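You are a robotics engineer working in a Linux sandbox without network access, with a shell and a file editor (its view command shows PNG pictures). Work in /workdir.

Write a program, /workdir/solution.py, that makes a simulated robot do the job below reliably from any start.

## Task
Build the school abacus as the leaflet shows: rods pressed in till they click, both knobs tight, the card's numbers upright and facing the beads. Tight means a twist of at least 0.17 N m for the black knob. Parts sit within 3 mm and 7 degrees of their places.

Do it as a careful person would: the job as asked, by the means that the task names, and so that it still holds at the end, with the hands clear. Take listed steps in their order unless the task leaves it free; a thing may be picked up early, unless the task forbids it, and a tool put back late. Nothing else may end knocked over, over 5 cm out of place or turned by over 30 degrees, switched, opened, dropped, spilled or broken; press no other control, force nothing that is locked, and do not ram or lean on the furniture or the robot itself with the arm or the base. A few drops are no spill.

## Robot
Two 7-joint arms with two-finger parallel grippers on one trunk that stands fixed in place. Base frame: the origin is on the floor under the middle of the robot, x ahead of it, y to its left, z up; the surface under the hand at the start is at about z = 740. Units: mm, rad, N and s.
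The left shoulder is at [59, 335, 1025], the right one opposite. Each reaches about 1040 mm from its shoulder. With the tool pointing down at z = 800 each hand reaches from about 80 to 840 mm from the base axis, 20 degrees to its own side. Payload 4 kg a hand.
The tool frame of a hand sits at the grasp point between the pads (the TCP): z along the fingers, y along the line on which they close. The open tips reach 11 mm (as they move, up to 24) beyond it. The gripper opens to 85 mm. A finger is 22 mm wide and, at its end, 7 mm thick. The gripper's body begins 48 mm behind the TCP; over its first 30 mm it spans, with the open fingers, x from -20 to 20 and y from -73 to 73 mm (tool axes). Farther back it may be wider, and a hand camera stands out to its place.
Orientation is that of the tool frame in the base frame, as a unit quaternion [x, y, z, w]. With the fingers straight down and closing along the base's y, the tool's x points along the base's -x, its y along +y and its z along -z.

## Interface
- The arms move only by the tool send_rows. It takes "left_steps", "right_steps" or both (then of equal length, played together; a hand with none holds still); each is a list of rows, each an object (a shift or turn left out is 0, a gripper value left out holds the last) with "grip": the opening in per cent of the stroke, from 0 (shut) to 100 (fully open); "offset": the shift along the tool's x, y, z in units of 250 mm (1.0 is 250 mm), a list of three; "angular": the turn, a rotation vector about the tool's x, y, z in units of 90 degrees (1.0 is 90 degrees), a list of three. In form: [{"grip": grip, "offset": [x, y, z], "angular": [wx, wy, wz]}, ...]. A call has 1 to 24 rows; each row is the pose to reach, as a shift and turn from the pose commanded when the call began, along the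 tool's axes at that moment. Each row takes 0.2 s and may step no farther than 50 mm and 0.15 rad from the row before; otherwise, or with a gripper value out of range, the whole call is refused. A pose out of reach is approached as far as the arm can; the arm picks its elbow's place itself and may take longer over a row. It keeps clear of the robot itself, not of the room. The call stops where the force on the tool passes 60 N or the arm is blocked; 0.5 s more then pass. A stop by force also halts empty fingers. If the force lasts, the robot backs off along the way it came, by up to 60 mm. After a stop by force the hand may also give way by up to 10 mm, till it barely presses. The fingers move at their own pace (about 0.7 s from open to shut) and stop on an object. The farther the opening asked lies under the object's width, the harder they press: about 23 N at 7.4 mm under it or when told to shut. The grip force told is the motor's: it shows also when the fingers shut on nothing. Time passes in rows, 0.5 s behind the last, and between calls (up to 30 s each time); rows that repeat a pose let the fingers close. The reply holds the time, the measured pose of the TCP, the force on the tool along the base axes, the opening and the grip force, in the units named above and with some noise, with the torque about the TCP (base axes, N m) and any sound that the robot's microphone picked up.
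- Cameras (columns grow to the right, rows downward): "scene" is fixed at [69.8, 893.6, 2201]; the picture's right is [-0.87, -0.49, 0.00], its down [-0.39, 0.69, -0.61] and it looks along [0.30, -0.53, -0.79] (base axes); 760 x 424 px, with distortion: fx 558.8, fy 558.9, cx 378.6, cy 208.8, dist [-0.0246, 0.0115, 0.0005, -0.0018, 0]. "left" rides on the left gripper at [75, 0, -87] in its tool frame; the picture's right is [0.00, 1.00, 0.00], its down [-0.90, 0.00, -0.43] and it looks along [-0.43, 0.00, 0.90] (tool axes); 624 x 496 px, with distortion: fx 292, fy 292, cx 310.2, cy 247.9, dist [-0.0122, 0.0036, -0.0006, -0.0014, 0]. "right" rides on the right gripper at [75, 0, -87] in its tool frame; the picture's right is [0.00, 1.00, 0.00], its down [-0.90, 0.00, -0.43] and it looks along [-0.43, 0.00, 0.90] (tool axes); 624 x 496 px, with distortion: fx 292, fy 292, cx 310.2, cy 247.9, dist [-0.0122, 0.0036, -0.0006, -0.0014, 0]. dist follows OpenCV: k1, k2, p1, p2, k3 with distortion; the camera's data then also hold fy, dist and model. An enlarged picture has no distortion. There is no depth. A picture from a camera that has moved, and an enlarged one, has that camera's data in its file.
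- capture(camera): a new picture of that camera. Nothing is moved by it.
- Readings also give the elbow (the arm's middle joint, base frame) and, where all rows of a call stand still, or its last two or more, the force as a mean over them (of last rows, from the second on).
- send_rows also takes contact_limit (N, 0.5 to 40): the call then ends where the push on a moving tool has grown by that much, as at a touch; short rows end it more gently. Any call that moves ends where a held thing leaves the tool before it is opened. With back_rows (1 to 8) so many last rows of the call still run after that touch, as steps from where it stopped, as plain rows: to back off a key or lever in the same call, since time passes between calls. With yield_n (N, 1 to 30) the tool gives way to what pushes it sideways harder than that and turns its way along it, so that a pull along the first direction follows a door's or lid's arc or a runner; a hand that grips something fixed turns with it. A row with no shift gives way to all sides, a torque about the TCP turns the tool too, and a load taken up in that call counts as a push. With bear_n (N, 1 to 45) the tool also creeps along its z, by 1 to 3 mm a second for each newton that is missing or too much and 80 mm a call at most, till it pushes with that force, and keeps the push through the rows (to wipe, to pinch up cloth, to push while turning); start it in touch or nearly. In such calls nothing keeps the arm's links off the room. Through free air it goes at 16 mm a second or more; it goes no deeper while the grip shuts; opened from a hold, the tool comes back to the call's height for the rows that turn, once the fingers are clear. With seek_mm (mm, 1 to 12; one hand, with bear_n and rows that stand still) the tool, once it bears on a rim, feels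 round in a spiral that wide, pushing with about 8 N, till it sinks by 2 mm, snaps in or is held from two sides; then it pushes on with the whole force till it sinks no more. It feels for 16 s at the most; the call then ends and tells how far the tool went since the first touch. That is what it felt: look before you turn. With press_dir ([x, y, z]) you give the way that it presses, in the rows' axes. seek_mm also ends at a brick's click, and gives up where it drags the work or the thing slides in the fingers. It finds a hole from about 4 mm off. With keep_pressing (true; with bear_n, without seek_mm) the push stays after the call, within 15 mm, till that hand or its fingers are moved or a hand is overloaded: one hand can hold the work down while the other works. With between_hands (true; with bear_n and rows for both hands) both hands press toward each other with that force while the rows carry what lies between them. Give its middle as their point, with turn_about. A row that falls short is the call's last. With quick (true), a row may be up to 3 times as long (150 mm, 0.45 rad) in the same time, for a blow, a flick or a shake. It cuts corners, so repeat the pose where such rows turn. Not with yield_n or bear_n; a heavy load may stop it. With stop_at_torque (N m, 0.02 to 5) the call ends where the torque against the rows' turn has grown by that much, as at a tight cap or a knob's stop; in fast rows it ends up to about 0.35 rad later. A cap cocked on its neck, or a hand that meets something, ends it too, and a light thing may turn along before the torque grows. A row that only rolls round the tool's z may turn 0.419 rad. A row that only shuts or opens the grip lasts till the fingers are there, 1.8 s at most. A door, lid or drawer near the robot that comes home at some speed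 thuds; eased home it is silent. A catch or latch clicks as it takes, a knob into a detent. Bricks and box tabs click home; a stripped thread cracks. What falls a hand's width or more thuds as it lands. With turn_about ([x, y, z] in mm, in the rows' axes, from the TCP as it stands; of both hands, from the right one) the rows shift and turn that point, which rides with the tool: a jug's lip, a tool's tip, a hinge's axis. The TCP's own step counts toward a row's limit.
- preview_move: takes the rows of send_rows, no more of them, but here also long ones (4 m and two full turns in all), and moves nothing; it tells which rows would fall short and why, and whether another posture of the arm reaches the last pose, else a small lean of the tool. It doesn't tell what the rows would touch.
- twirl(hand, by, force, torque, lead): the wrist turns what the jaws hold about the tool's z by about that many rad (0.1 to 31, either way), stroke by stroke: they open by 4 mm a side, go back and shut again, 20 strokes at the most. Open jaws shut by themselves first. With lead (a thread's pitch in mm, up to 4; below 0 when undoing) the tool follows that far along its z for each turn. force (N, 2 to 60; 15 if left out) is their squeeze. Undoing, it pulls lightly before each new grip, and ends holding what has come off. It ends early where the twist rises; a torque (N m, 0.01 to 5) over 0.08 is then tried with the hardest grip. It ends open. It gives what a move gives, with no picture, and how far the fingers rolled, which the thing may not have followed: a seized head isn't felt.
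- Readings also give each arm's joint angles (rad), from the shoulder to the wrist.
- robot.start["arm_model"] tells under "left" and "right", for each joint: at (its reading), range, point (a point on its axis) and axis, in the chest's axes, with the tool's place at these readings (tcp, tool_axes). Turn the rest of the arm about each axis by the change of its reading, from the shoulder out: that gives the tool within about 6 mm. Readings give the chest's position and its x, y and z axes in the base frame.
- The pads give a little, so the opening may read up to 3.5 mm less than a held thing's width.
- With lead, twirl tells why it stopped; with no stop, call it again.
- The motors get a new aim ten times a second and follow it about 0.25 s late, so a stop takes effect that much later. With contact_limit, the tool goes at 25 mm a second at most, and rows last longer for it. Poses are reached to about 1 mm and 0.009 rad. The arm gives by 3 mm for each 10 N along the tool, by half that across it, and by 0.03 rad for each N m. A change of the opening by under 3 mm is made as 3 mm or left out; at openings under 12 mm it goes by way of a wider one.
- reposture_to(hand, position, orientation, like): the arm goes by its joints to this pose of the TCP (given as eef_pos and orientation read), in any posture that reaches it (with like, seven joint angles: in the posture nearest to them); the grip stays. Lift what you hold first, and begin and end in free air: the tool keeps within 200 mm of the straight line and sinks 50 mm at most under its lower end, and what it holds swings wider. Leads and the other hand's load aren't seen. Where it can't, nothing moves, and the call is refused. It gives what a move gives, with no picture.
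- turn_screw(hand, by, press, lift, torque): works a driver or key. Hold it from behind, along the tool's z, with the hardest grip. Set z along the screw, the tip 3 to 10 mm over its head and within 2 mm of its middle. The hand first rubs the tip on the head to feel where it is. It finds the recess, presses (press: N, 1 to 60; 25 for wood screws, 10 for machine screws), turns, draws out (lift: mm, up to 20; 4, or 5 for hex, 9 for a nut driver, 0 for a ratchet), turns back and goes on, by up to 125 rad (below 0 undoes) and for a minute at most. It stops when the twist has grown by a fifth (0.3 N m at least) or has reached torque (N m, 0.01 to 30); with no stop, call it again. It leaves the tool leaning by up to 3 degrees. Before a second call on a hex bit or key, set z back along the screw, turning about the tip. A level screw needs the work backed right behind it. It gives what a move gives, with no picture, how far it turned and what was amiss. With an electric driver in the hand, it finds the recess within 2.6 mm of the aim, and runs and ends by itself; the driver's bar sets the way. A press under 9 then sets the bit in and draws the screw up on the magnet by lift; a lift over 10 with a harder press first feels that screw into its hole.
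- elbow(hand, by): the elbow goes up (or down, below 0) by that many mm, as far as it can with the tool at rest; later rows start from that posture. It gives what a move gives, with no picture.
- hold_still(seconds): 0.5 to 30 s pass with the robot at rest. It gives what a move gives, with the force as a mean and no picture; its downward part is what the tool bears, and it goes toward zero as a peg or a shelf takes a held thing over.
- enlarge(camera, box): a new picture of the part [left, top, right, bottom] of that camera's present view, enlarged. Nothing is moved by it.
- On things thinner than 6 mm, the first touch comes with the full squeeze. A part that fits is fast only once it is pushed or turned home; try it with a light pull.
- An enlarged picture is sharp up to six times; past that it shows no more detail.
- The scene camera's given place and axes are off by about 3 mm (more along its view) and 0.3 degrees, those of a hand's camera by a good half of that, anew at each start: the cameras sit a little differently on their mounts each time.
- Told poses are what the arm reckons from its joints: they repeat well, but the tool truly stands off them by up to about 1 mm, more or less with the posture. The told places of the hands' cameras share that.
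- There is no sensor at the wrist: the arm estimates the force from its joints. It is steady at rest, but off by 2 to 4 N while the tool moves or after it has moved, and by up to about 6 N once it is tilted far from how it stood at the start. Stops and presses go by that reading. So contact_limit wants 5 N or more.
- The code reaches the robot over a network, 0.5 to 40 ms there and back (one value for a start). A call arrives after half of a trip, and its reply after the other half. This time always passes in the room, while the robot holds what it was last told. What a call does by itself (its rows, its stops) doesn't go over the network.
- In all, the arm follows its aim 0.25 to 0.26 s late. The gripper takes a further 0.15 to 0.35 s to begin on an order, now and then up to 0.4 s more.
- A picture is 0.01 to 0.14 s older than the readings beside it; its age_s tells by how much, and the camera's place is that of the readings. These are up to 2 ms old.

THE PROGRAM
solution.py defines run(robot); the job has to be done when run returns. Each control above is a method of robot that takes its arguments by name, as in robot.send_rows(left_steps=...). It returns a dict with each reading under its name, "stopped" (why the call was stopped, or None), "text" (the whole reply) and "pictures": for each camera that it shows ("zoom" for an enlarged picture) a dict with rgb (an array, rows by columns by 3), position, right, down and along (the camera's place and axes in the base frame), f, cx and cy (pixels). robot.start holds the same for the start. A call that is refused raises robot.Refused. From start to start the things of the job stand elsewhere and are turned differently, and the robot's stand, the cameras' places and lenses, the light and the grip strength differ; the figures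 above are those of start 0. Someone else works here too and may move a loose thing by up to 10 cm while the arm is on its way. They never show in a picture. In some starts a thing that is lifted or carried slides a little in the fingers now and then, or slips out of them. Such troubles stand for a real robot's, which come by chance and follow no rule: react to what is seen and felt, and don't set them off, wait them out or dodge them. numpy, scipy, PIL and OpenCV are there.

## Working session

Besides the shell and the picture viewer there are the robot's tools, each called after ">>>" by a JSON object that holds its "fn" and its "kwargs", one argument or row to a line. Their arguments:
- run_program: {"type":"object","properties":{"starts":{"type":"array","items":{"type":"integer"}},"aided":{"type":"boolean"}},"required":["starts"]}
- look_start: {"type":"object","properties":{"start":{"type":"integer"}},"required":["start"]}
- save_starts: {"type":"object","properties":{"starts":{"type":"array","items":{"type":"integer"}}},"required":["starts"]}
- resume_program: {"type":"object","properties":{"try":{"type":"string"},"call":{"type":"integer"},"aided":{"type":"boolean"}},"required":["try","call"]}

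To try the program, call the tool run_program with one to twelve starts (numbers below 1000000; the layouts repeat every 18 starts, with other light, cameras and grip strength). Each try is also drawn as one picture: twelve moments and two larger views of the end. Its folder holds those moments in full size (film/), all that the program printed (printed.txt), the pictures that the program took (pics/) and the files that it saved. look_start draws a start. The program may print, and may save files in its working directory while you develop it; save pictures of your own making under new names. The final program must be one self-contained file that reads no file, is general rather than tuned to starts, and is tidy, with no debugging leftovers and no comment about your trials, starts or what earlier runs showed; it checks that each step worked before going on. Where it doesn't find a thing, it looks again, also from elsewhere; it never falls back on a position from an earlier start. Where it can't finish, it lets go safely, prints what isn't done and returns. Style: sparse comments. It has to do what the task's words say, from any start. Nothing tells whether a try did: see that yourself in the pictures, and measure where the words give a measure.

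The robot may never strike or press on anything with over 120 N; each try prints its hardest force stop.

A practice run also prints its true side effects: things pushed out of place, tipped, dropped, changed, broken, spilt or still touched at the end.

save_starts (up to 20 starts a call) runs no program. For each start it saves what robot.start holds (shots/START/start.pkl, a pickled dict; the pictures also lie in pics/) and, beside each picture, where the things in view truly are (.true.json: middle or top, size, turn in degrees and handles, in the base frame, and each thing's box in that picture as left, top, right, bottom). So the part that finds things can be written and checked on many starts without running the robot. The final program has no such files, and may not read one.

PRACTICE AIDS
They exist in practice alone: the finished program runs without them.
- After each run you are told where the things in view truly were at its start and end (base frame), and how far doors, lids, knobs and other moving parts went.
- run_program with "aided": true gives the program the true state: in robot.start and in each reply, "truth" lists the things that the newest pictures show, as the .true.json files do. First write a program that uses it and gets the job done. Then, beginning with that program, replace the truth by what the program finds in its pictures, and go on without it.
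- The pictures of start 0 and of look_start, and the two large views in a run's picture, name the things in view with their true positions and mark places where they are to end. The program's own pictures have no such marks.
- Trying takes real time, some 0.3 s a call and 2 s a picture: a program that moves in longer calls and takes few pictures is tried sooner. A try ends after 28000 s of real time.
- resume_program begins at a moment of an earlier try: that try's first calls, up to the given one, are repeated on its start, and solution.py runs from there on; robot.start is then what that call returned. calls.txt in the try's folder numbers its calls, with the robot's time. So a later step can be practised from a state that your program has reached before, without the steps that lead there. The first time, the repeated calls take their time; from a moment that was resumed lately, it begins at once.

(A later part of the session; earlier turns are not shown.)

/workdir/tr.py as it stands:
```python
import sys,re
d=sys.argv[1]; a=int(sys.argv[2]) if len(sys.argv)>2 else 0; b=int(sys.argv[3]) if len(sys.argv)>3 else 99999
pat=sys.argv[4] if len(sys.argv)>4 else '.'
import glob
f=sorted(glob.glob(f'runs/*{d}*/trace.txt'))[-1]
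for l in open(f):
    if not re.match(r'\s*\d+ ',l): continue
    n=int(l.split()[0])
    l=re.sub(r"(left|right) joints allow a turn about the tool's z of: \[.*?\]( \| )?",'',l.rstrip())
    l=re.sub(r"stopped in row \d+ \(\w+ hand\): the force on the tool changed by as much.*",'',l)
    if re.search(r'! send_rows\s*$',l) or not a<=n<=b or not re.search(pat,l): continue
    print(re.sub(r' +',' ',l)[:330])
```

```bash
cd /workdir && cat src/c_room.py src/d_bench.py src/e_plan.py
```

```text
def box_points(x, y, z, step):
    grid = np.stack(np.meshgrid(*(np.linspace(a, b, math.ceil((b - a) / step) + 1) for a, b in (x, y, z))), axis=-1)
    grid = grid.reshape(-1, 3)
    return grid[((grid == grid.min(axis=0)) | (grid == grid.max(axis=0))).any(axis=1)]


@lru_cache(maxsize=None)
def hand_points(*gaps):
    """The hand's skin in the tool's frame, with the fingers at each of these openings."""
    half = [box_points((-21, 21), (0, 48), (-100, -47), 7),
            box_points((-12, 12), (48, 72), (-100, -62), 7),
            box_points((-56, -30), (0, 21), (-126, -79), 7),
            box_points((30, 104), (0, 24), (-168, -81), 7)]
    ring = np.linspace(-90, 90, 21) * DEG
    half += [np.column_stack([46 * np.sin(ring), 46 * np.cos(ring), np.full(21, z)]) for z in range(-250, -90, 15)]
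    for gap in gaps:
        inner, tip = gap / 2, tip_reach(gap)
        half += [box_points((-11, 11), (inner, inner + 7.5), (tip - 8, tip), 3),
                 box_points((-11, 11), (inner, inner + 13.5), (tip - 42, tip - 6.5), 4),
                 box_points((-14, 14), (inner + 6, inner + 33), (tip - 60, tip - 41), 5),
                 box_points((-20, 20), (inner, inner + 22), (-50, tip - 58), 5)]
        half += [box_points((-9, 9), (y - 8, y), (z - 4, z), 5)
                 for y, z in np.linspace((inner + 33, tip - 44), (70, -62), 8)]
    half = np.concatenate(half)
    return np.concatenate([half, half * (1, -1, 1)])


class Relief:
    """The height of everything on the table, on a millimetre grid in the kit's frame."""
    LOW, SIZE = vec(-320, -700), (760, 1400)

    def __init__(self, kit, blocks, discs, open_to):
        self.kit, self.grown = kit, {}
        # Behind the tray stands the leaflet, leaning back.
        behind = np.clip(np.arange(self.SIZE[0]) + self.LOW[0] - open_to, 0, 130)
        self.top = np.repeat((TABLE_W + 2.1 * behind)[:, None], self.SIZE[1], axis=1).astype(np.float32)
        shapes = [(np.array(list(product(u, v)))[[0, 1, 3, 2]], w) for u, v, w in blocks]
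        shapes += [(vec(u, v) + radius * circle(16)[:, :2], w) for u, v, radius, w in discs]
        for outline, w in sorted(shapes, key=lambda shape: shape[1]):
            cv2.fillConvexPoly(self.top, np.round((outline - self.LOW)[:, ::-1]).astype(np.int32), float(w))

    def height(self, points, margin=0):
        if margin not in self.grown:
            self.grown[margin] = cv2.dilate(self.top, disc(margin))
        cells = np.round(self.kit.local(points)[..., :2] - self.LOW).astype(int)
        cells = np.clip(cells, 0, np.array(self.SIZE) - 1)
        return self.kit.origin[2] + self.grown[margin][cells[..., 0], cells[..., 1]]

    def room(self, pose, skin, margin):
        """How far the hand could sink from a pose, keeping that margin at its sides."""
        points = pose.p + skin @ tool_axes(pose.yaw, pose.lean).T
        return float((points[:, 2] - self.height(points, margin)).min())

    def sees(self, eye, points):
        """The share of the points that nothing hides."""
        steps = np.arange(4.0, 200.0, 2.0)[:, None, None]
        lines = points + steps * unit(eye - points)
        return float((lines[..., 2] > self.height(lines, 1)).all(axis=0).mean())


class Bench:
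    """What is known of the table, and how to move and look over it."""

    def __init__(self, robot):
        self.robot = robot
        self.left, self.right = self.arms = Arm(robot, "left"), Arm(robot, "right")
        self.kit = None
        self.loose = []
        self.spare_rods = list(HOLDER_HOLES)
        self.rods = set()
        self.stacks = dict.fromkeys(COLUMNS, 0)
        self.rail_on, self.card = False, "at rest"
        self.knobs = set()
        self.parked = set()
        self.oriented = set()

    def relief(self, about=None, skip=None):
        blocks = [(*TRAY, TRAY_W), ((-39, 55), (-142, 142), -10), ((-32, 48), (-135, 135), 0),
                  ((-102, -70), (-356, -185), 4), ((78, 102), (-341, -199), -10)]
        blocks += [((-104, -81), (v - 5, v + 5), -14) for v in (-48, 48)]
        discs = [(u, v, 3, -14) for u, v in PEGS]
        discs += [(0, v, radius, w) for v in POSTS for radius, w in ((10, POST_W), (6, STUD_W))]
        discs += [(HOLDER[0] + 2, HOLDER[1] + v, 7, 70) for v in self.spare_rods]
        discs += [(0, COLUMNS[colour], 5, ROD_W) for colour in self.rods]
        discs += [(0, COLUMNS[colour], 15, 14 * count) for colour, count in self.stacks.items() if count]
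        discs += [(0, v, 13, STUD_W + 14) for v in self.knobs]
        blocks += [((-11, 11), (-132, 132), POST_W + 10) if self.rail_on else ((-104, -81), (-133, 133), -4)]
        blocks += {"at rest": [((85, 104), (-368, -172), 104)], "in hand": [],
                   "fitted": [((22, 50), (-97, 97), 112)]}[self.card]
        for thing in self.loose:
            if skip is None or not alike(thing, skip, 14):
                u, v, w = self.kit.local(thing.p)
                discs.append((u, v, 15, w + 12) if thing.axis is not None else (u, v, 18, -2))
        return Relief(self.kit, blocks, discs, 175 if about is None else max(175, self.kit.local(about)[0] + 20))

    def park(self, arm):
        if arm not in self.parked:
            self.route(arm, Pose(arm.shoulder + vec(320, arm.sign * 190, 25), -arm.sign * 60 * DEG, 0.0))
            self.parked.add(arm)

    def use(self, arm):
        """Clear the table of the other arm, and go by this arm's reckoning of the kit's place."""
        self.kit = arm.kit or self.kit
        self.park(self.right if arm is self.left else self.left)
        self.parked.discard(arm)

    def travel(self, arm, goal, **options):
        self.use(arm)
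        self.route(arm, goal, **options)

    def route(self, arm, goal, load=None, gap=None, pace=45.0):
        """Up, over whatever stands between, and down to the goal; nearer the shoulder if need be."""
        relief = self.relief(max(goal.p, arm.aim.p, key=lambda p: self.kit.local(p)[0]))
        skin = hand_points(*{round(arm.gap), round(gap or arm.gap)})
        skin = skin if load is None else np.concatenate([skin, load])
        hub = arm.shoulder + 450 * heading(arm.bearing((arm.aim.p + goal.p) / 2))

        def drawn_in(pose, by):
            way = (hub - pose.p) * (1, 1, 0)
            return shifted(pose, way * min(1, by / (np.linalg.norm(way) + 1e-6)))

        def safe_height(pose):
            lowest = (skin @ tool_axes(pose.yaw, pose.lean)[2]).min()
            return max(pose.p[2] - relief.room(pose, skin, 8) + 8, self.kit.origin[2] + 10 - lowest)

        for pull in (0, 70, 400):
            ends = [arm.aim, drawn_in(arm.aim, pull), drawn_in(goal, pull), goal] if pull else [arm.aim, goal]
            stops = [arm.aim]
            for leg in zip(ends, ends[1:]):
                level = max(safe_height(pose) for pose in between(*leg, 12.0, 0.1))
                stops += [shifted(pose, max(0, level - pose.p[2]) * UP) for pose in leg]
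            stops.append(goal)
            if all(arm.strain(pose, slack=True) < math.inf
                   for leg in zip(stops, stops[1:]) for pose in between(*leg, 30.0, 0.2)):
                break
        stops = [b for a, b in zip(stops, stops[1:])
                 if np.linalg.norm(b.p - a.p) + 100 * (abs(b.yaw - a.yaw) + abs(b.lean - a.lean)) > 0.5]
        if not arm.move(*stops[:-1], goal, gap=gap, pace=pace):
            raise Trouble("the arm was stopped on its way")

    def viewpoint(self, arm, spots, relief, tilt=22 * DEG, unlike=(), yaws=None, near=170, sides=circle(12)):
        """A pose from which the spots show, seen from another side than in the poses given as unlike."""
        middle = spots.mean(axis=0)
        taken = [(pose.p + tool_axes(pose.yaw, pose.lean) @ arm.eye_at - middle)[:2] for pose in unlike]
        yaws = yaws or [arm.aim.yaw] + [arm.bearing(middle) + turn * DEG for turn in (-90, -45, 0, 45, 90)]
        options = []
        for distance, side, yaw, lean in product((near, near + 50, near + 110), sides, yaws, (0, 12, 25, 40)):
            eye = middle + distance * (math.sin(tilt) * side + math.cos(tilt) * UP)
            pose = holding(eye, yaw, lean * DEG, arm.eye_at)
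            cost = arm.strain(pose) + distance / 60 + abs(yaw - arm.aim.yaw) + np.linalg.norm(pose.p - arm.p) / 300
            cost += (lean / 40) ** 2 + sum(8 * max(0, unit(other) @ side[:2] + 0.45) for other in taken)
            if cost < math.inf and arm.pixels(spots, pose)[1]:
                options.append((cost, pose, eye))
        best, least = None, math.inf
        for cost, pose, eye in sorted(options, key=lambda option: option[0]):
            if cost < least and relief.room(pose, hand_points(round(arm.gap)), 8) > 12:
                cost += 20 * (1 - relief.sees(eye, spots))
                if cost < least:
                    best, least = pose, cost
        if best is None:
            raise Trouble("there is no place to look from")
        return best

    def look_at(self, arm, spots, frame=None, skip=None, **options):
        pose = self.viewpoint(arm, spots, self.relief(spots.mean(axis=0), skip), **options)
        self.travel(arm, pose)
        return arm.look(spots if frame is None else frame)

    def search(self, arm, spots, find, what, **options):
        """What find makes of a picture of the spots; where it finds nothing, the hand looks from elsewhere."""
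        poses = []
        for _ in range(3):
            found = find(self.look_at(arm, spots, unlike=poses, **options))
            if found is not None:
                return found
            poses.append(arm.aim)
            options = {"near": 230}
        raise Trouble(f"{what} is not to be seen")

    def labels(self, margin=0):
        return self.kit.at([(LABEL_U + du, v + dv, 1) for v in COLUMNS.values()
                            for du in (-6 - margin, 4 + margin) for dv in (-13 - margin, 13 + margin)])

    def nearer(self, p):
        return min(self.arms, key=lambda arm: np.linalg.norm(p - arm.shoulder))

    def look_for_kit(self):
        for y, arm in product((None, 0, 200), self.arms):
            if y is not None:
                arm.move(Pose(vec(440, arm.sign * (200 + y), 1060), arm.aim.yaw, 0.0))
            self.kit = find_kit(arm.look())
            if self.kit is not None:
                return
        raise Trouble("the abacus's base is not to be seen")

    def calibrate(self, arm):
        views, poses = [], []
        for turn in (125, 60, 0, -80):
            yaws = [arm.bearing(self.kit.origin) - arm.sign * (turn + more) * DEG for more in (0, -15, 15, -30, 30)]
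            views.append(self.look_at(arm, self.labels(), self.labels(10), yaws=yaws, unlike=poses[-1:],
                                      near=190, tilt=16 * DEG))
            poses.append(arm.aim)
            if len(views) == 1:
                self.kit = find_kit(views[0]) or self.kit
        fit = fit_eye(views, self.kit)
        if fit is None:
            raise Trouble("the base's labels are not to be seen")
        arm.eye_turn, arm.eye_shift, arm.kit = fit
        self.kit = arm.kit
        self.oriented.add(arm)

    def orient(self, arm, also=()):
        """Find the base anew, for it has play in its frame; the picture also shows the given spots."""
        def find(view):
            found = find_labels(view, self.kit)
            if len(found) < 3:
                return None
            row = row_place(found, self.kit.yaw)
            self.kit = arm.kit = Kit(row.at(-LABEL_U, 0, -LABEL_W), row.yaw)
            self.oriented.add(arm)
            return view

        self.use(arm)
        return self.search(arm, np.array([*self.labels(), *also]), find, "the base", near=190, tilt=18 * DEG,
                           frame=np.array([*self.labels(8), *also]))

    def survey(self, u, v):
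        """Note the loose things that show from high over that place."""
        eye = self.kit.at(u, v, 350)
        arm = self.nearer(eye)
        pose = holding(eye, self.kit.yaw, 25 * DEG, arm.eye_at)
        while arm.strain(pose) == math.inf and pose.p[0] > 300:
            pose = shifted(pose, -20 * heading(arm.bearing(pose.p)))
        self.travel(arm, pose)
        view, relief = arm.look(), self.relief()
        for thing in spot_things(view, self.kit):
            hidden = thing.kind == "knob" and not relief.sees(view.eye, thing.p[None] + 30 * UP)
            if not hidden and not any(alike(thing, other, 22) for other in self.loose):
                self.loose.append(thing)

    def known(self, kind):
        """The loose things of a kind; where none is known, the table is searched anew."""
        for places in ([], [(-160, 200), (60, 200), (60, -200), (-160, -200)],
                       [(-60, -380), (150, -300), (120, 0), (-200, 0), (150, 300), (-60, 400)]):
            for u, v in places:
                self.survey(u, v)
                if any(thing.kind == kind for thing in self.loose):
                    break
            things = [thing for thing in self.loose if thing.kind == kind]
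            if things:
                return things
        raise Trouble(f"no {kind} part is to be seen")

    def forget(self, thing):
        self.loose = [other for other in self.loose if not alike(thing, other, 14)]

    def inspect(self, arm, thing):
        """Look at a thing from close by; None if it is not there."""
        views, poses = [], []
        count, tilt = (3, 30 * DEG) if thing.kind == "knob" else (2, 22 * DEG)
        while len(views) < count:
            views.append(self.look_at(arm, thing.p + 16 * circle(8) + 6 * UP, thing.p + 36 * circle(8),
                                      skip=thing, unlike=poses, tilt=tilt))
            poses.append(arm.aim)
        self.forget(thing)
        seen = fit_thing(thing.kind, views, thing.p, self.kit)
        if seen is not None:
            self.forget(seen)
            self.loose.append(seen)
        return seen


# hold: where the part lies in the tool's frame; gap: the opening with which the fingers come.
Grasp = namedtuple("Grasp", "cost arm pose hold gap")
# above: the pose over the part's place; sink: how far the hand goes down from there.
Plan = namedtuple("Plan", "cost grasp above sink")
LEANS = [angle * DEG for angle in (0, 10, -10, 20, -20, 30, 40, -28, -35, 50)]


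def cheapest(options):
    return min((option for option in options if option and option.cost < math.inf),
               key=lambda option: option.cost, default=None)


class Planner(Bench):
    """Chooses the arm and the hand's poses."""

    def all_yaws(self):
        return self.kit.yaw + np.arange(-225, 226, 15) * DEG

    def grasp(self, arm, thing, relief, lean, yaws, centred=False):
        """The best way to take a bead or knob at this lean."""
        width = round(shape_of(thing.kind).width)
        tip, best = tip_reach(width), Grasp(math.inf, arm, None, None, None)
        for yaw in yaws:
            effort = arm.effort(holding(thing.p, yaw, lean, vec(0, 0, tip - 6.5)), 80)
            for across, margin in product([0] if centred else [0, -3, 3, -6, 6], (5, 3, 1)):
                cost, gap = effort + abs(across) / 4 + (5 - margin) ** 2 / 6, width + 5 + margin
                if cost < best.cost:
                    pose = holding(thing.p, yaw, lean, vec(across, 0, tip - 6.5))
                    pose = shifted(pose, max(0, 0.7 - relief.room(pose, hand_points(width, gap), margin)) * UP)
                    hold = (thing.p - pose.p) @ tool_axes(yaw, lean)
                    cost += (hold[2] - tip + 6.5) / 1.5
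                    if cost < best.cost and tip - hold[2] > 0.3 and abs(hold[0]) < 7.5:
                        best = Grasp(cost, arm, pose, hold, gap)
        return best

    def plan_bead(self, thing):
        """From where a bead lies flat straight on to its rod."""
        relief, ahead = self.relief(thing.p, thing), self.relief()
        tip = self.kit.at(0, COLUMNS[thing.kind], ROD_W + 12)
        drop = ROD_W + 12 - 14 * self.stacks[thing.kind] - 8.5
        plans = []
        for arm, lean in product(self.arms, LEANS[:7]):
            if plans and cheapest(plans).cost < abs(lean) / (20 * DEG):
                continue
            grasp = self.grasp(arm, thing, relief, lean, self.all_yaws())
            for yaw in self.all_yaws() if grasp.pose else ():
                above = holding(tip, yaw, lean, grasp.hold)
                cost = grasp.cost + arm.effort(above, 15) + abs(lean) / (20 * DEG) + abs(yaw - grasp.pose.yaw) / 8
                if cost < math.inf:
                    sink = min(drop, ahead.room(above, hand_points(28, 36), 3) - 3)
                    if sink > 35:
                        plans.append(Plan(cost + (drop - sink) / 20 + 0.5 * (arm in self.parked), grasp, above, sink))
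        return cheapest(plans)

    def plan_knob(self, thing, v):
        """From where a knob stands upright straight on to the post at v."""
        relief, plans = self.relief(thing.p, thing), []
        for arm in self.arms:
            grasp = self.grasp(arm, thing, relief, 0.0, self.all_yaws(), centred=True)
            if grasp.pose:
                top = self.kit.at(0, v, STUD_W + 12)
                above = holding(top, arm.bearing(top) + arm.sign * 20 * DEG, 0.0, grasp.hold)
                plans.append(Plan(grasp.cost + 2 * arm.effort(above, 10), grasp, above, None))
        return cheapest(plans)

    def plan_relay(self, thing, onward):
        """To a free place on the tray, turned so that it comes to lie flat, or a knob on its side first."""
        relief, options = self.relief(thing.p, thing), []
        facing = math.atan2(thing.axis[1], thing.axis[0]) + math.tau * vec(-1, 0, 1)
        ways = [self.all_yaws()] if abs(thing.axis[2]) > LEVEL else [facing, facing + math.pi]
        for arm, lean, yaws in product(self.arms, LEANS, ways):
            grasp = self.grasp(arm, thing, relief, lean, yaws)
            for down in LEANS if grasp.pose else ():
                tilt = math.atan2(thing.axis @ heading(grasp.pose.yaw), thing.axis[2])
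                left = wrap(tilt + lean - down) if thing.kind == "knob" else wrap(2 * (tilt + lean - down)) / 2
                rest = math.copysign(90 * DEG, left) if thing.kind == "knob" and abs(tilt) > 115 * DEG else 0.0
                topple = (left - rest) / ((9 if rest else 14 if thing.kind == "knob" else 27) * DEG)
                if abs(topple) < 2:
                    cost = grasp.cost + topple ** 2 + (abs(lean) + abs(down)) / (50 * DEG)
                    options.append((cost, grasp, down, left, rest))
        plans = []
        for cost, grasp, down, left, rest in sorted(options, key=lambda option: option[0]):
            if not plans or cost < cheapest(plans).cost - 1:
                plan = self.free_place(thing, grasp, down, left, rest, onward)
                plans += [plan._replace(cost=plan.cost + cost)] if plan else []
        return cheapest(plans)

    def free_place(self, thing, grasp, lean, tilt, rest, onward):
        arm, relief = grasp.arm, self.relief(None, thing)
        spots = self.kit.at([(u, v, TRAY_W) for u in range(-100, 101, 10) for v in range(-350, 351, 10)])
        spots = spots[relief.height(spots, 32) < spots[:, 2] + 1]
        _, first = np.unique(np.round(self.kit.local(spots) / 40), axis=0, return_index=True)
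        skin = hand_points(round(shape_of(thing.kind).width), 42)
        options = []
        for spot, yaw in product(spots[first], self.all_yaws()[::2]):
            pose = holding(spot + (extent(thing.kind, math.cos(tilt)) + 1) * UP, yaw, lean, grasp.hold)
            cost = arm.effort(pose, 80) + np.linalg.norm(spot - self.kit.origin) / 300 + abs(yaw - grasp.pose.yaw) / 8
            options.append((cost, spot, pose))
        barred = set()
        for cost, spot, pose in sorted(options, key=lambda option: option[0]):
            lack = max(0, 0.7 - relief.room(pose, skin, 8)) if cost < math.inf and tuple(spot) not in barred else 99
            if lack < 5:
                after = Thing(thing.kind, spot + extent(thing.kind, math.cos(rest)) * UP, UP)
                if not rest and not onward(after):
                    barred.add(tuple(spot))
                elif not rest or any(self.grasp(other, after, relief, math.copysign(30 * DEG, -rest),
                                                [pose.yaw]).cost < 4 for other in self.arms):
                    return Plan(cost + lack / 3, grasp, shifted(pose, (lack + 20) * UP), 20)
        return None

    def plan_carry(self, source, target, depth, gap, sink, turns=False):
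        """For a part that is gripped across the kit's u at source, and set in from target; turns: it is round."""
        relief, hold, plans = self.relief(), vec(0, 0, depth), []
        for arm, side, lean in product(self.arms, (90 * DEG, -90 * DEG), LEANS[:7]):
            pose = holding(source.origin, source.yaw + side, lean, hold)
            grasp = Grasp(arm.effort(pose, 30) + abs(lean) / (15 * DEG), arm, pose, hold, gap)
            for yaw in self.all_yaws() if turns else [target.yaw + side]:
                above = holding(target.origin, yaw, lean, hold)
                cost = grasp.cost + arm.effort(above, 10) + abs(yaw - pose.yaw) / 8
                if cost < math.inf and relief.room(above, hand_points(gap), 3) > sink:
                    plans.append(Plan(cost, grasp, above, sink))
        if not plans:
            raise Trouble("neither arm reaches it")
        return cheapest(plans)
```

```bash
cd /workdir && cat src/f_job.py; cat devlib.py fake.py
```

```text
def spiral(pitch, reach, stretch=1.0):
    """Offsets on a honeycomb, the nearest first; stretch favours the first axis."""
    points = pitch * np.array([(a + b / 2, b * 0.866) for a in range(-9, 10) for b in range(-9, 10)])
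    far = np.linalg.norm(points / (stretch, 1), axis=1)
    return points[np.argsort(far, kind="stable")][:np.count_nonzero(far <= reach)]


class Job(Planner):
    """The steps of the leaflet."""

    def __init__(self, robot):
        super().__init__(robot)
        self.held = None
        self.holder = None
        self.clicked = set()

    def attempt(self, what, step, *args):
        for _ in range(6):
            try:
                return step(*args)
            except (Trouble, self.robot.Refused) as trouble:
                print(f"{what}: {trouble}")
                self.let_go()
        raise Trouble(f"{what} did not come off")

    def let_go(self):
        """Put back what the hand holds."""
        if self.held is not None:
            (grasp, load), self.held = self.held, None
            arm = grasp.arm
            if arm.gap > 1:
                self.travel(arm, shifted(grasp.pose, 35 * UP), load=load)
                arm.lower(grasp.pose.p[2], pace=4)
            arm.grip(grasp.gap)
            if self.card == "in hand":
                self.card = "at rest"

    def take(self, grasp, width, outline, lift):
        """Grip a part from the pose over it and lift it; outline: points on the part."""
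        arm = grasp.arm
        arm.move(grasp.pose, pace=6, contact_limit=6) or arm.lower(grasp.pose.p[2])
        if arm.p[2] > grasp.pose.p[2] + 2.5:
            arm.rise(lift)
            raise Trouble("something is in the fingers' way")
        arm.grip(0)
        if not max(0.7, width - 4.5) < arm.gap < width + 1.5:
            arm.grip(grasp.gap)
            raise Trouble("the grip missed")
        self.held = grasp._replace(pose=arm.aim), (outline - arm.aim.p) @ arm.aim_axes
        arm.rise(lift, pace=10)
        self.check_grip(width)

    def check_grip(self, width):
        if not max(0.7, width - 4.5) < self.held[0].arm.gap < width + 1.5:
            raise Trouble("the part has slipped")

    def carry(self, goal):
        grasp, load = self.held
        self.travel(grasp.arm, goal, load=load, pace=35.0)

    def release(self, gap):
        arm, self.held = self.held[0].arm, None
        arm.grip(gap)
        self.oriented.clear()

    def feel_in(self, arm, rim, depth, offsets):
        """Lower the held part into its seat; where it lands on the rim, lift it and try next to that place."""
        start, queue, tried = arm.aim, [tuple(offset) for offset in offsets], []
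        enough = max(depth - 3.5, depth / 2)
        axes = tool_axes(start.yaw, 0.0)[:, :2]
        while queue:
            offset = queue.pop(0)
            arm.move(start._replace(p=start.p + axes @ offset + (arm.aim.p[2] - start.p[2]) * UP))
            level = arm.lower(rim - depth - 3)
            if level < rim - enough:
                return
            if arm.gap < 0.7:
                raise Trouble("the part has slipped")
            arm.rise(3 + (0 if abs(level - rim) < 2 else max(depth, rim - level)))
            rim = max(rim, level)
            tried = sorted(tried + [(level, offset)])
            if tried[0][0] < rim - enough:
                queue.insert(0, tried.pop(0)[1])
        raise Trouble("the part does not go in")

    def ready(self, plan_of):
        """A plan made with the working arm's own reckoning of the base's place."""
        arm = plan_of().grasp.arm
        self.use(arm)
        if arm not in self.oriented:
            self.orient(arm)
        return arm

    def set_up(self):
        self.look_for_kit()
        for arm in self.arms:
            self.calibrate(arm)
            for u in (-160, 60):
                self.survey(u, 200 * arm.sign)

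    def stand_rod(self, colour):
        if colour in self.rods:
            return
        hole = self.spare_rods[-1]

        def plan():
            holder = self.holder or Kit(self.kit.at(HOLDER), self.kit.yaw)
            return self.plan_carry(Kit(holder.at(0.7, hole, 52), holder.yaw),
                                   Kit(self.kit.at(0, COLUMNS[colour], 78 + 12), self.kit.yaw), 8, 24, 28, turns=True)

        arm = self.ready(plan)
        if self.holder is None:
            spots = self.kit.at(box_points((-22, 22), (-92, 92), (1, 2), 200) + HOLDER)
            self.holder = self.search(arm, spots, lambda view: find_holder(view, self.kit), "the rods' holder",
                                      near=220, tilt=2 * DEG)
        _, grasp, above, _ = plan()
        self.travel(arm, shifted(grasp.pose, 40 * UP), gap=grasp.gap)
        self.take(grasp, 6, self.holder.at(box_points((-4, 4), (hole - 4, hole + 4), (-26, 66), 8)), 34)
        arm.heard = ""
        self.carry(above)
        self.feel_in(arm, above.p[2] - 12, 13, spiral(1.1, 2.3, 1.5))
        self.release(grasp.gap)
        self.spare_rods.remove(hole)
        self.rods.add(colour)
        arm.rise(40)
        if "snap" in arm.heard:
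            self.clicked.add(colour)

    def press_rod(self, colour):
        if colour in self.clicked:
            return
        hold = vec(0, 3.5, tip_reach(0) + 6)

        def plan():
            top = self.kit.at(0, COLUMNS[colour], ROD_W)
            poses = [(arm, holding(top, arm.bearing(top) - arm.sign * 30 * DEG, lean, hold))
                     for arm in self.arms for lean in (0, 10 * DEG)]
            return cheapest(Plan(arm.effort(pose, 10) + 10 * pose.lean + 0.5 * (arm in self.parked),
                                 Grasp(0, arm, pose, hold, 0), pose, None) for arm, pose in poses)

        arm = self.ready(plan)
        above = plan().above
        self.travel(arm, above, gap=0)
        arm.heard = ""
        for force in (20, 40):
            arm.move(shifted(above, -(10 + 0.75 * force) * UP), pace=2.5, contact_limit=force)
            arm.move(above)
            if "snap" in arm.heard:
                return
        self.orient(arm)
        raise Trouble("the rod has not clicked")

    def pick(self, thing, grasp):
        """Take a bead or knob, if it still lies where it was seen."""
        arm = grasp.arm
        self.travel(arm, shifted(grasp.pose, 35 * UP), gap=grasp.gap)
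        seen, score = track(arm.look(thing.p + 26 * circle(8)), thing, np.eye(3)[:2], (2, 2))
        self.forget(thing)
        self.loose.append(thing._replace(axis=None))
        if score < 0.15 or np.linalg.norm(seen.p - thing.p) > 4:
            raise Trouble("the part has been moved")
        self.take(grasp, shape_of(thing.kind).width, thing.p + box_points(*[(-14, 14)] * 3, 7), 25)

    def fetch(self, kind, direct):
        """Take up a bead or knob so that it can go straight to its place; the plan for that."""
        def outlook(thing):
            floor = min(self.relief(thing.p, thing).height(thing.p), self.kit.origin[2] + TRAY_W)
            plan = direct(Thing(kind, vec(*thing.p[:2], floor + extent(kind, 1.0)), UP))
            return (plan.cost, plan.grasp.arm, thing) if plan else (50, self.nearer(thing.p), thing)

        thing = None
        for _ in range(8):
            _, arm, thing = min(map(outlook, [thing] if thing else self.known(kind)), key=lambda option: option[0])
            thing = self.inspect(arm, thing)
            if thing is None:
                continue
            neighbours = [other for other in self.loose[:-1] if np.linalg.norm(other.p - thing.p) < 65]
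            plan = direct(thing) if thing.axis[2] > LEVEL else None
            if plan is None:
                neighbours = [other if other.axis is not None else self.inspect(arm, other) for other in neighbours]
                plan = direct(thing) if thing.axis[2] > LEVEL else None
            if plan is not None:
                self.ready(lambda: plan)
                plan = direct(thing) or plan
                self.pick(thing, plan.grasp)
                return plan
            thing = self.relay(thing, direct) or self.clear_away(neighbours)
        raise Trouble("no such part could be taken")

    def clear_away(self, things):
        if not any(thing and self.relay(thing, lambda after: True) for thing in things):
            raise Trouble("there is no room to take the part")

    def relay(self, thing, onward):
        """Lay a thing down at a better place; None if there is no way to."""
        plan = self.plan_relay(thing, onward)
        if plan is None:
            return None
        arm = plan.grasp.arm
        self.pick(thing, plan.grasp)
        self.carry(plan.above)
        arm.lower(plan.above.p[2] - plan.sink, pace=4)
        moved = Thing(thing.kind, arm.p + arm.axes @ plan.grasp.hold, None)
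        self.held = None
        arm.grip(42)
        arm.rise(25, pace=10)
        self.loose[-1] = moved
        return moved

    def in_hand(self, kind, plan):
        """Where the held part truly is."""
        arm = plan.grasp.arm
        thing = Thing(kind, arm.p + arm.axes @ plan.grasp.hold, UP)
        return track(arm.look(thing.p + 24 * circle(8)), thing, [heading(arm.aim.yaw), UP], (2, 2), arm.axes[:, 1])

    def thread_bead(self, colour, count):
        if self.stacks[colour] >= count:
            return
        plan = self.fetch(colour, self.plan_bead)
        arm = plan.grasp.arm
        self.carry(shifted(plan.above, 8 * UP))
        self.in_hand(colour, plan)
        self.feel_in(arm, plan.above.p[2] - 5, 14, spiral(2.0, 3.0, 1.5))
        arm.lower(plan.above.p[2] - plan.sink, pace=4)
        self.in_hand(colour, plan)
        self.release(36)
        self.loose.pop()
        self.stacks[colour] += 1
        arm.move(shifted(plan.above, 5 * UP), pace=25)
        top = self.kit.at(0, COLUMNS[colour], 14 * self.stacks[colour] - 7)
        view = self.orient(arm, top + 18 * circle(8) + 9 * UP)
        track(view, Thing(colour, self.kit.at(0, COLUMNS[colour], 14 * self.stacks[colour] - 7), UP), [UP], (10,))

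    def fit_rail(self):
        def plan():
            return self.plan_carry(Kit(rail.at(0, 0, -5), rail.yaw),
                                   Kit(self.kit.at(0, 0, STUD_W + 5 + 10), self.kit.yaw), 17, 40, 32)

        rail = Kit(self.kit.at(RAIL_REST), self.kit.yaw)
        arm = self.ready(plan)
        spots = rail.at(box_points((-16, 16), (-134, 134), (1, 2), 300))
        rail = self.search(arm, spots, lambda view: find_rail(view, rail), "the rail", near=200, tilt=8 * DEG)
        _, grasp, above, _ = plan()
        self.travel(arm, shifted(grasp.pose, 30 * UP), gap=grasp.gap)
        self.take(grasp, 22, rail.at(box_points((-11, 11), (-132, 132), (-10, 0), 8)), 20)
        self.carry(above)
        arm.look()
        self.feel_in(arm, above.p[2] - 10, 20, spiral(1.5, 3.0, 1.3))
        self.release(grasp.gap)
        self.rail_on = True
        arm.rise(30)

    def screw_knob(self, v):
        plan = self.fetch("knob", lambda thing: self.plan_knob(thing, v))
        arm = plan.grasp.arm
        self.carry(shifted(plan.above, 8 * UP))
        self.in_hand("knob", plan)
        arm.move(shifted(plan.above, 5 * arm.axes[:, 1]))
        rim = arm.lower(plan.above.p[2] - 10)
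        arm.rise(3)
        arm.move(shifted(plan.above, (rim + 3 - plan.above.p[2]) * UP))
        self.feel_in(arm, rim, 3.5, spiral(1.2, 2.6, 1.3))
        self.held = None
        self.loose.pop()
        self.knobs.add(v)
        self.oriented.clear()
        for _ in range(6):
            arm.read(self.robot.twirl(hand=arm.side, by=31, force=15, torque=0.27, lead=1))
            arm.resync()
            if "twist at the wrist rose" in arm.reply["text"]:
                break
            arm.move(Pose(vec(*plan.above.p[:2], arm.aim.p[2]), arm.aim.yaw, 0.0))
        arm.rise(30, gap=45)

    def insert_card(self):
        if self.card == "fitted":
            return
        def plan():
            return self.plan_carry(Kit(card.at(-2.5, 0, -10), card.yaw),
                                   Kit(self.kit.at(SLOT_U, 0, 102.7 + 12), self.kit.yaw), 12, 20, 28)

        card = Kit(self.kit.at(92, -270, 90.7), self.kit.yaw)
        arm = self.ready(plan)
        spots = card.at(box_points((-12, -10), (-100, 100), (-18, 18), 300))
        card = self.search(arm, spots, lambda view: find_card(view, card), "the card", near=170, tilt=25 * DEG,
                           sides=[-heading(card.yaw)])
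        card = Kit(vec(*card.origin[:2], self.kit.origin[2] + 90.7), self.kit.yaw)
        _, grasp, above, _ = plan()
        self.travel(arm, shifted(grasp.pose, 35 * UP), gap=grasp.gap)
        self.take(grasp, 3, card.at(box_points((-5, 0), (-95, 95), (-112.7, 12.3), 8)), 20)
        self.card = "in hand"
        self.carry(above)
        arm.look()
        self.feel_in(arm, above.p[2] - 12, 14, spiral(1.2, 3.0))
        arm.move(shifted(arm.aim, 1.5 * heading(self.kit.yaw)))
        self.release(14)
        self.card = "fitted"
        arm.rise(40, pace=15)
        card = Kit(self.kit.at(SLOT_U - 1.5, 0, 112.7 + SLOT_W), self.kit.yaw)
        spots = card.at(box_points((-16, -14), (-100, 100), (-18, 18), 300))
        self.search(arm, spots, lambda view: find_card(view, card), "the card", near=170, tilt=25 * DEG,
                    sides=[-heading(card.yaw)])


def run(robot):
    job = Job(robot)
    steps = [("finding the kit", job.set_up)]
    steps += [(f"standing the {colour} column's rod", job.stand_rod, colour) for colour in COLUMNS]
    steps += [(f"pressing in the {colour} column's rod", job.press_rod, colour) for colour in reversed(COLUMNS)]
    steps += [(f"threading {colour} bead {k + 1}", job.thread_bead, colour, k + 1)
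              for colour, count in BEADS.items() for k in range(count)]
    steps += [("fitting the top rail", job.fit_rail)]
    steps += [(f"tightening the {side} knob", job.screw_knob, v) for side, v in zip(("right", "left"), POSTS)]
    steps += [("standing the card in its slot", job.insert_card)]
    try:
        while steps:
            job.attempt(*steps[0])
            steps.pop(0)
    except (Trouble, robot.Refused):
        print("Not done: " + "; ".join(step[0] for step in steps))
    for arm in job.arms if job.kit else ():
        job.park(arm)
import glob, json, pickle, sys, os
for _f in sorted(glob.glob('/workdir/src/*.py')): exec(compile(open(_f).read(),_f,'exec'),globals())
np.set_printoptions(precision=2,suppress=True,linewidth=200)
def pic(f):
    f=f[:-4] if f.endswith('.png') else f
    d=json.load(open(f+'.json')); d['rgb']=cv2.imread(f+'.png')[:,:,::-1].copy(); return d
def truth(i): return json.load(open(f'/workdir/shots/{i%18}/pics/000_scene.true.json'))['things']
def true_kit(i):
    rail=np.array([x for x in truth(i) if x['name']=='top rail'][0]['centre'])
    return Kit(vec(rail[0]+92,rail[1],774),0)
def u8(view,g=170): return np.clip(view.rgb*g,0,255).astype(np.uint8)
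def montage(name,ims,cols,scale=1):
    H=max(a.shape[0] for a in ims); W=max(a.shape[1] for a in ims)
    ims=[np.pad(a,((0,H-a.shape[0]),(0,W-a.shape[1]),(0,0))) for a in ims]
    while len(ims)%cols: ims.append(np.zeros_like(ims[0]))
    M=np.vstack([np.hstack(ims[i:i+cols]) for i in range(0,len(ims),cols)])
    scale=min(scale,1900/M.shape[1])
    if scale!=1: M=cv2.resize(M,None,fx=scale,fy=scale,interpolation=cv2.INTER_AREA)
    cv2.imwrite(name,M[:,:,::-1])
def load_log(d):
    log=pickle.load(open(d+'/log.pkl','rb'))
    eyes={e['side']:e for e in log if e['tag']=='eye'}
    out=[]
    for e in log:
        if 'picture' in e:
            e['picture']['rgb']=cv2.imdecode(e['picture']['rgb'],1)
            E=eyes[e['side']]; e['view']=View(e['picture'],E['white'],E['turn'],E['shift']); e['kit']=Kit(*E['kit']); e['eye']=E
            out.append(e)
    return out
def gam(v,g=0.6): return (255*np.clip(v.rgb/1.15,0,1)**g).astype(np.uint8).copy()
def grouped(log):
    G={}
    for e in log:
        if isinstance(e['tag'],tuple): G.setdefault((e['tag'][0],tuple(e['tag'][1])),[]).append(e)
    return G
from devlib import *
import devlib, time, copy, traceback
G=devlib.__dict__
class Refused(Exception): pass
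class Fake:
    Refused=Refused
    def __init__(s,i):
        s.start=pickle.load(open(f'shots/{i}/start.pkl','rb')); s.r={k:v for k,v in s.start.items() if k!='pictures'}
        s.t=0; s.width=0; s.calls=0; s.worst=0
    def send_rows(s,left_steps=None,right_steps=None,**o):
        side='left' if left_steps else 'right'; rows=left_steps or right_steps
        assert len(rows)<=24
        p=np.array(s.r[side+'_eef_pos']); R=Rotation.from_quat(s.r[side+'_orientation'])
        lo,lr=np.zeros(3),Rotation.identity()
        for row in rows:
            off=250*np.array(row.get('offset',[0,0,0.])); rot=Rotation.from_rotvec(np.array(row.get('angular',[0,0,0.]))*math.pi/2)
            assert np.linalg.norm(off-lo)<=50 and (rot*lr.inv()).magnitude()<=0.15
            lo,lr=off,rot
            if 'grip' in row: s.r[side+'_finger_gap']=max(row['grip']*0.85,s.width if row['grip']==0 else 0)
        s.r[side+'_eef_pos']=(p+R.apply(lo)).tolist(); s.r[side+'_orientation']=(R*lr).as_quat().tolist()
        s.t+=0.2*len(rows)+0.5; s.calls+=1
        return dict(s.r,stopped=None,text='heard: snap' if o.get('contact_limit',0)>=20 else '')
    def twirl(s,hand,**o):
        return dict(s.r,stopped='x',text='the twist at the wrist rose')
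def play(i,seed=0,knobs=None,verbose=True):
    rng=np.random.default_rng(seed+i); robot=Fake(i); kit=true_kit(i); T={}
    for c in ('scene','left','right'):
        for t in json.load(open(f'shots/{i}/pics/000_{c}.true.json'))['things']:
            if 'bead' in t['name']: T[tuple(t['centre'])]=t
    world=[]
    for t in T.values():
        p=np.array(t['centre'],float)+(0,0,1)*np.array(t['tilt']==90); tilt=t['tilt']%180; tilt=min(tilt,180-tilt)*DEG; u,v,_=kit.local(p)
        az=(t['yaw']+90)*DEG+math.pi/2
        if 0<tilt<80*DEG: az=[math.pi,0,math.pi/2,-math.pi/2][int(np.argmax([-132-u,u-148,v-380,-380-v]))]
        world.append(Thing(t['name'].split()[0],p,math.cos(tilt)*UP+math.sin(tilt)*heading(az)))
    job=Job(robot); job.kit=kit
    def rk():
        while True:
            u,v=rng.uniform(-175,130),rng.uniform(-430,-150); p=kit.at(u,v,0); R=job.relief(); h=R.height(p)
            if R.height(p,14)<=h and h<753 and all(np.linalg.norm((p-t.p)[:2])>27 for t in world): return vec(p[0],p[1],h+9)
    for k in range(2): world.append(Thing('knob',rk(),UP*(1 if rng.random()<0.7 else -1)))
    log=[]
    def setup():
        for a in job.arms: a.kit=kit
        job.loose=[Thing(t.kind,vec(*t.p[:2],754),None) for t in world]
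    job.set_up=setup
    Arm.look=lambda self,points=None: 1
    Arm.resync0=getattr(Arm,'resync0',Arm.resync)
    def resync(self):
        if hasattr(self,'aim'):
            yaw=self.aim.yaw; Arm.resync0(self); self.aim=self.aim._replace(yaw=yaw+wrap(self.aim.yaw-yaw))
        else: Arm.resync0(self)
    Arm.resync=resync
    G['find_labels']=lambda view,k,span=5:[(v,kit.at(LABEL_U,v,LABEL_W)) for v in COLUMNS.values()]
    G['find_holder']=lambda view,k:Kit(kit.at(HOLDER),0); G['find_rail']=G['find_card']=lambda view,near:near
    G['track']=lambda view,thing,*a,**k:(thing,1.0)
    G['fit_thing']=lambda kind,views,near,k:min((t for t in world if t.kind==kind),key=lambda t:np.linalg.norm(t.p-near))
    st={}
    take0=job.take
    def take(grasp,width,*a):
        robot.width=width; take0(grasp,width,*a); robot.width=0
        g=grasp; log.append('%s%d%s'%(g.arm.side[0],round(g.pose.lean/DEG),'' if g.cost<2.5 else '(%.0f)'%g.cost))
    job.take=take
    pick0=job.pick
    def pick(thing,grasp):
        pick0(thing,grasp); world[:]=[t for t in world if t is not thing]; st['axis']=thing.axis@grasp.arm.axes
    job.pick=pick
    pr0=job.plan_relay
    def pr(thing,on):
        t0=time.time(); plan=pr0(thing,on); st['plan']=plan
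        log.append('[%s %s tilt %.0f %s %.0fs]'%(thing.kind,kit.local(thing.p)[:2].round().astype(int),math.acos(thing.axis[2])/DEG,plan and 'down %.0f c%.1f'%(plan.above.lean/DEG,plan.cost),time.time()-t0)); return plan
    job.plan_relay=pr
    relay0=job.relay
    def relay(thing,direct):
        m=relay0(thing,direct)
        if m is None: return m
        a=st['plan'].grasp.arm.axes@st['axis']
        a=a*np.sign(a[2]) if m.kind!='knob' else a
        a=UP if a[2]>0.75 else unit(a*(1,1,0)) if abs(a[2])<0.4 else None
        world.append(Thing(m.kind,vec(*m.p[:2],752+extent(m.kind,a[2])),a)); return m
    job.relay=relay
    mv=Arm.__dict__.get('move0') or Arm.move; Arm.move0=mv
    def move(self,*goals,**o):
        for a,b in zip((self.aim,)+goals,goals):
            if any(self.strain(p,True)==math.inf for p in between(a,b,30,0.2)): log.append('UNREACH%s'%np.round([*b.p,b.yaw/DEG,b.lean/DEG])); break
        return mv(self,*goals,**o)
    Arm.move=move
    J=G['Job']; G['Job']=lambda r:job
    t0=time.time()
    try: run(robot)
    finally: G['Job']=J
    print(i,kit.origin[:2],'sim %.0f cpu %.0f calls %d'%(robot.t,time.time()-t0,robot.calls),' '.join(log),flush=True)
if __name__=='__main__':
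    for i in eval(sys.argv[1]): play(i,int(sys.argv[2]) if len(sys.argv)>2 else 0)
```

```bash
cd /workdir && python3 tr.py 017_start33 19 34 | cut -c1-260; echo; python3 tr.py 017_start23 20 40 | cut -c1-260; echo; python3 tr.py 017_start30 20 38 | cut -c1-260; ls runs/ | tail -12; ls runs/017_start33*/
```

```text
 20 35 lower = (-85.7 -293.4 64.1) z838.2 (asked 838.1) F[-0.9 -0.4 0.1] gap6.0
 21 36 grip = 24 -> 23.9 sq0 at (-85.1 -294.0 64.2) F[-0.4 -0.2 0.8]
 23 41 take G[r c2.0 (89.5 -270.0 92.7) y90 l0 hold[ 0. 0. 12.] gap26] 3 . 34
 25 44 grip = 0 -> 2.8 sq32 at (89.1 -270.3 93.4) F[-1.4 -1. 2.3]
 26 46 carry (-60.0 -60.0 220.0) y90 l0
 27 47 ! send_rows right hand out of reach, approached as far as the arm can: row 2 (row 2: joint 4 at its end (1 is at the shoulder); short by 5.0 mm and 0.0 rad) | 
 27 47 XX carry Trouble('the arm was stopped on its way')
 29 50 DROP card [] (88.3 -269.8 179.7) [('(89.1 -270.7 125.9)', 0, -90.0)]
 30 51 grip = 40 -> 40.0 sq0 at (88.4 -269.8 179.3) F[-0.1 -1.1 -0.1]

 23 46 lower = (-87.2 -293.5 64.8) z839.0 (asked 838.3) F[-4.8 0.7 3.8] gap6.0
 24 48 grip = 24 -> 24.0 sq0 at (-87.2 -293.4 65.0) F[-1.1 0.5 1.4]
 26 52 take G[r c0.0 (89.5 -270.0 92.7) y90 l0 hold[ 0. 0. 12.] gap26] 3 . 34
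 28 56 grip = 0 -> 3.2 sq25 at (88.4 -269.8 92.8) F[-2.4 -0.1 1.7]
 29 58 carry (-60.0 -60.0 220.0) y90 l0
 31 61 carry (89.5 -270.0 162.7) y90 l0
 33 65 OK card [([1, -1, 0], 0), ([0, -1, 0], 0)]
 33 65 let_go
 36 70 lower = (90.4 -269.9 108.9) z883.1 (asked 867.0) F[-0.9 0.1 2.2] gap2.8
 37 71 grip = 26 -> 26.0 sq0 at (90.3 -269.9 108.8) F[-0.7 0.2 1.6]
 39 75 take G[r c0.0 (-92.0 -0.0 8.0) y90 l0 hold[ 0. 0. 17.] gap40] 22 . 34

 22 39 lower = (-86.5 -293.2 65.7) z839.4 (asked 837.7) F[-4.7 -2.6 2.6] gap6.0
 23 40 grip = 24 -> 24.0 sq0 at (-85.5 -293.7 64.7) F[-1.9 -1.6 1.9]
 25 43 take G[r c0.2 (89.5 -270.0 92.7) y90 l0 hold[ 0. 0. 12.] gap26] 3 . 34
 27 46 grip = 0 -> 3.2 sq28 at (89.0 -270.4 92.8) F[-3.4 -0.6 2.5]
 28 47 carry (-60.0 -60.0 220.0) y90 l0
 30 51 SLID card [([0, 1, -6], 1)]
 30 51 carry (89.5 -270.0 162.7) y90 l0
 32 54 SLID card [([0, 1, -6], 1), ([1, 1, -6], 1)]
 32 54 OK card [([0, 1, -6], 1), ([1, 1, -6], 1)]
 32 54 let_go
 35 59 lower = (90.2 -270.0 115.1) z888.8 (asked 871.4) F[-2.4 0.3 2.3] gap2.8
 36 60 grip = 26 -> 26.0 sq0 at (90.1 -270.0 115.0) F[-2.3 0.1 1.8]
 38 64 take G[r c0.0 (-92.0 -0.0 8.0) y90 l0 hold[ 0. 0. 17.] gap40] 22 . 34
016_start18
016_start19
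016_start21
016_start23
017_start23
017_start24
017_start25
017_start26
017_start27
017_start28
017_start30
017_start33
calls.txt
film
film.png
log.pkl
pics
printed.txt
solution.py
trace.txt
```

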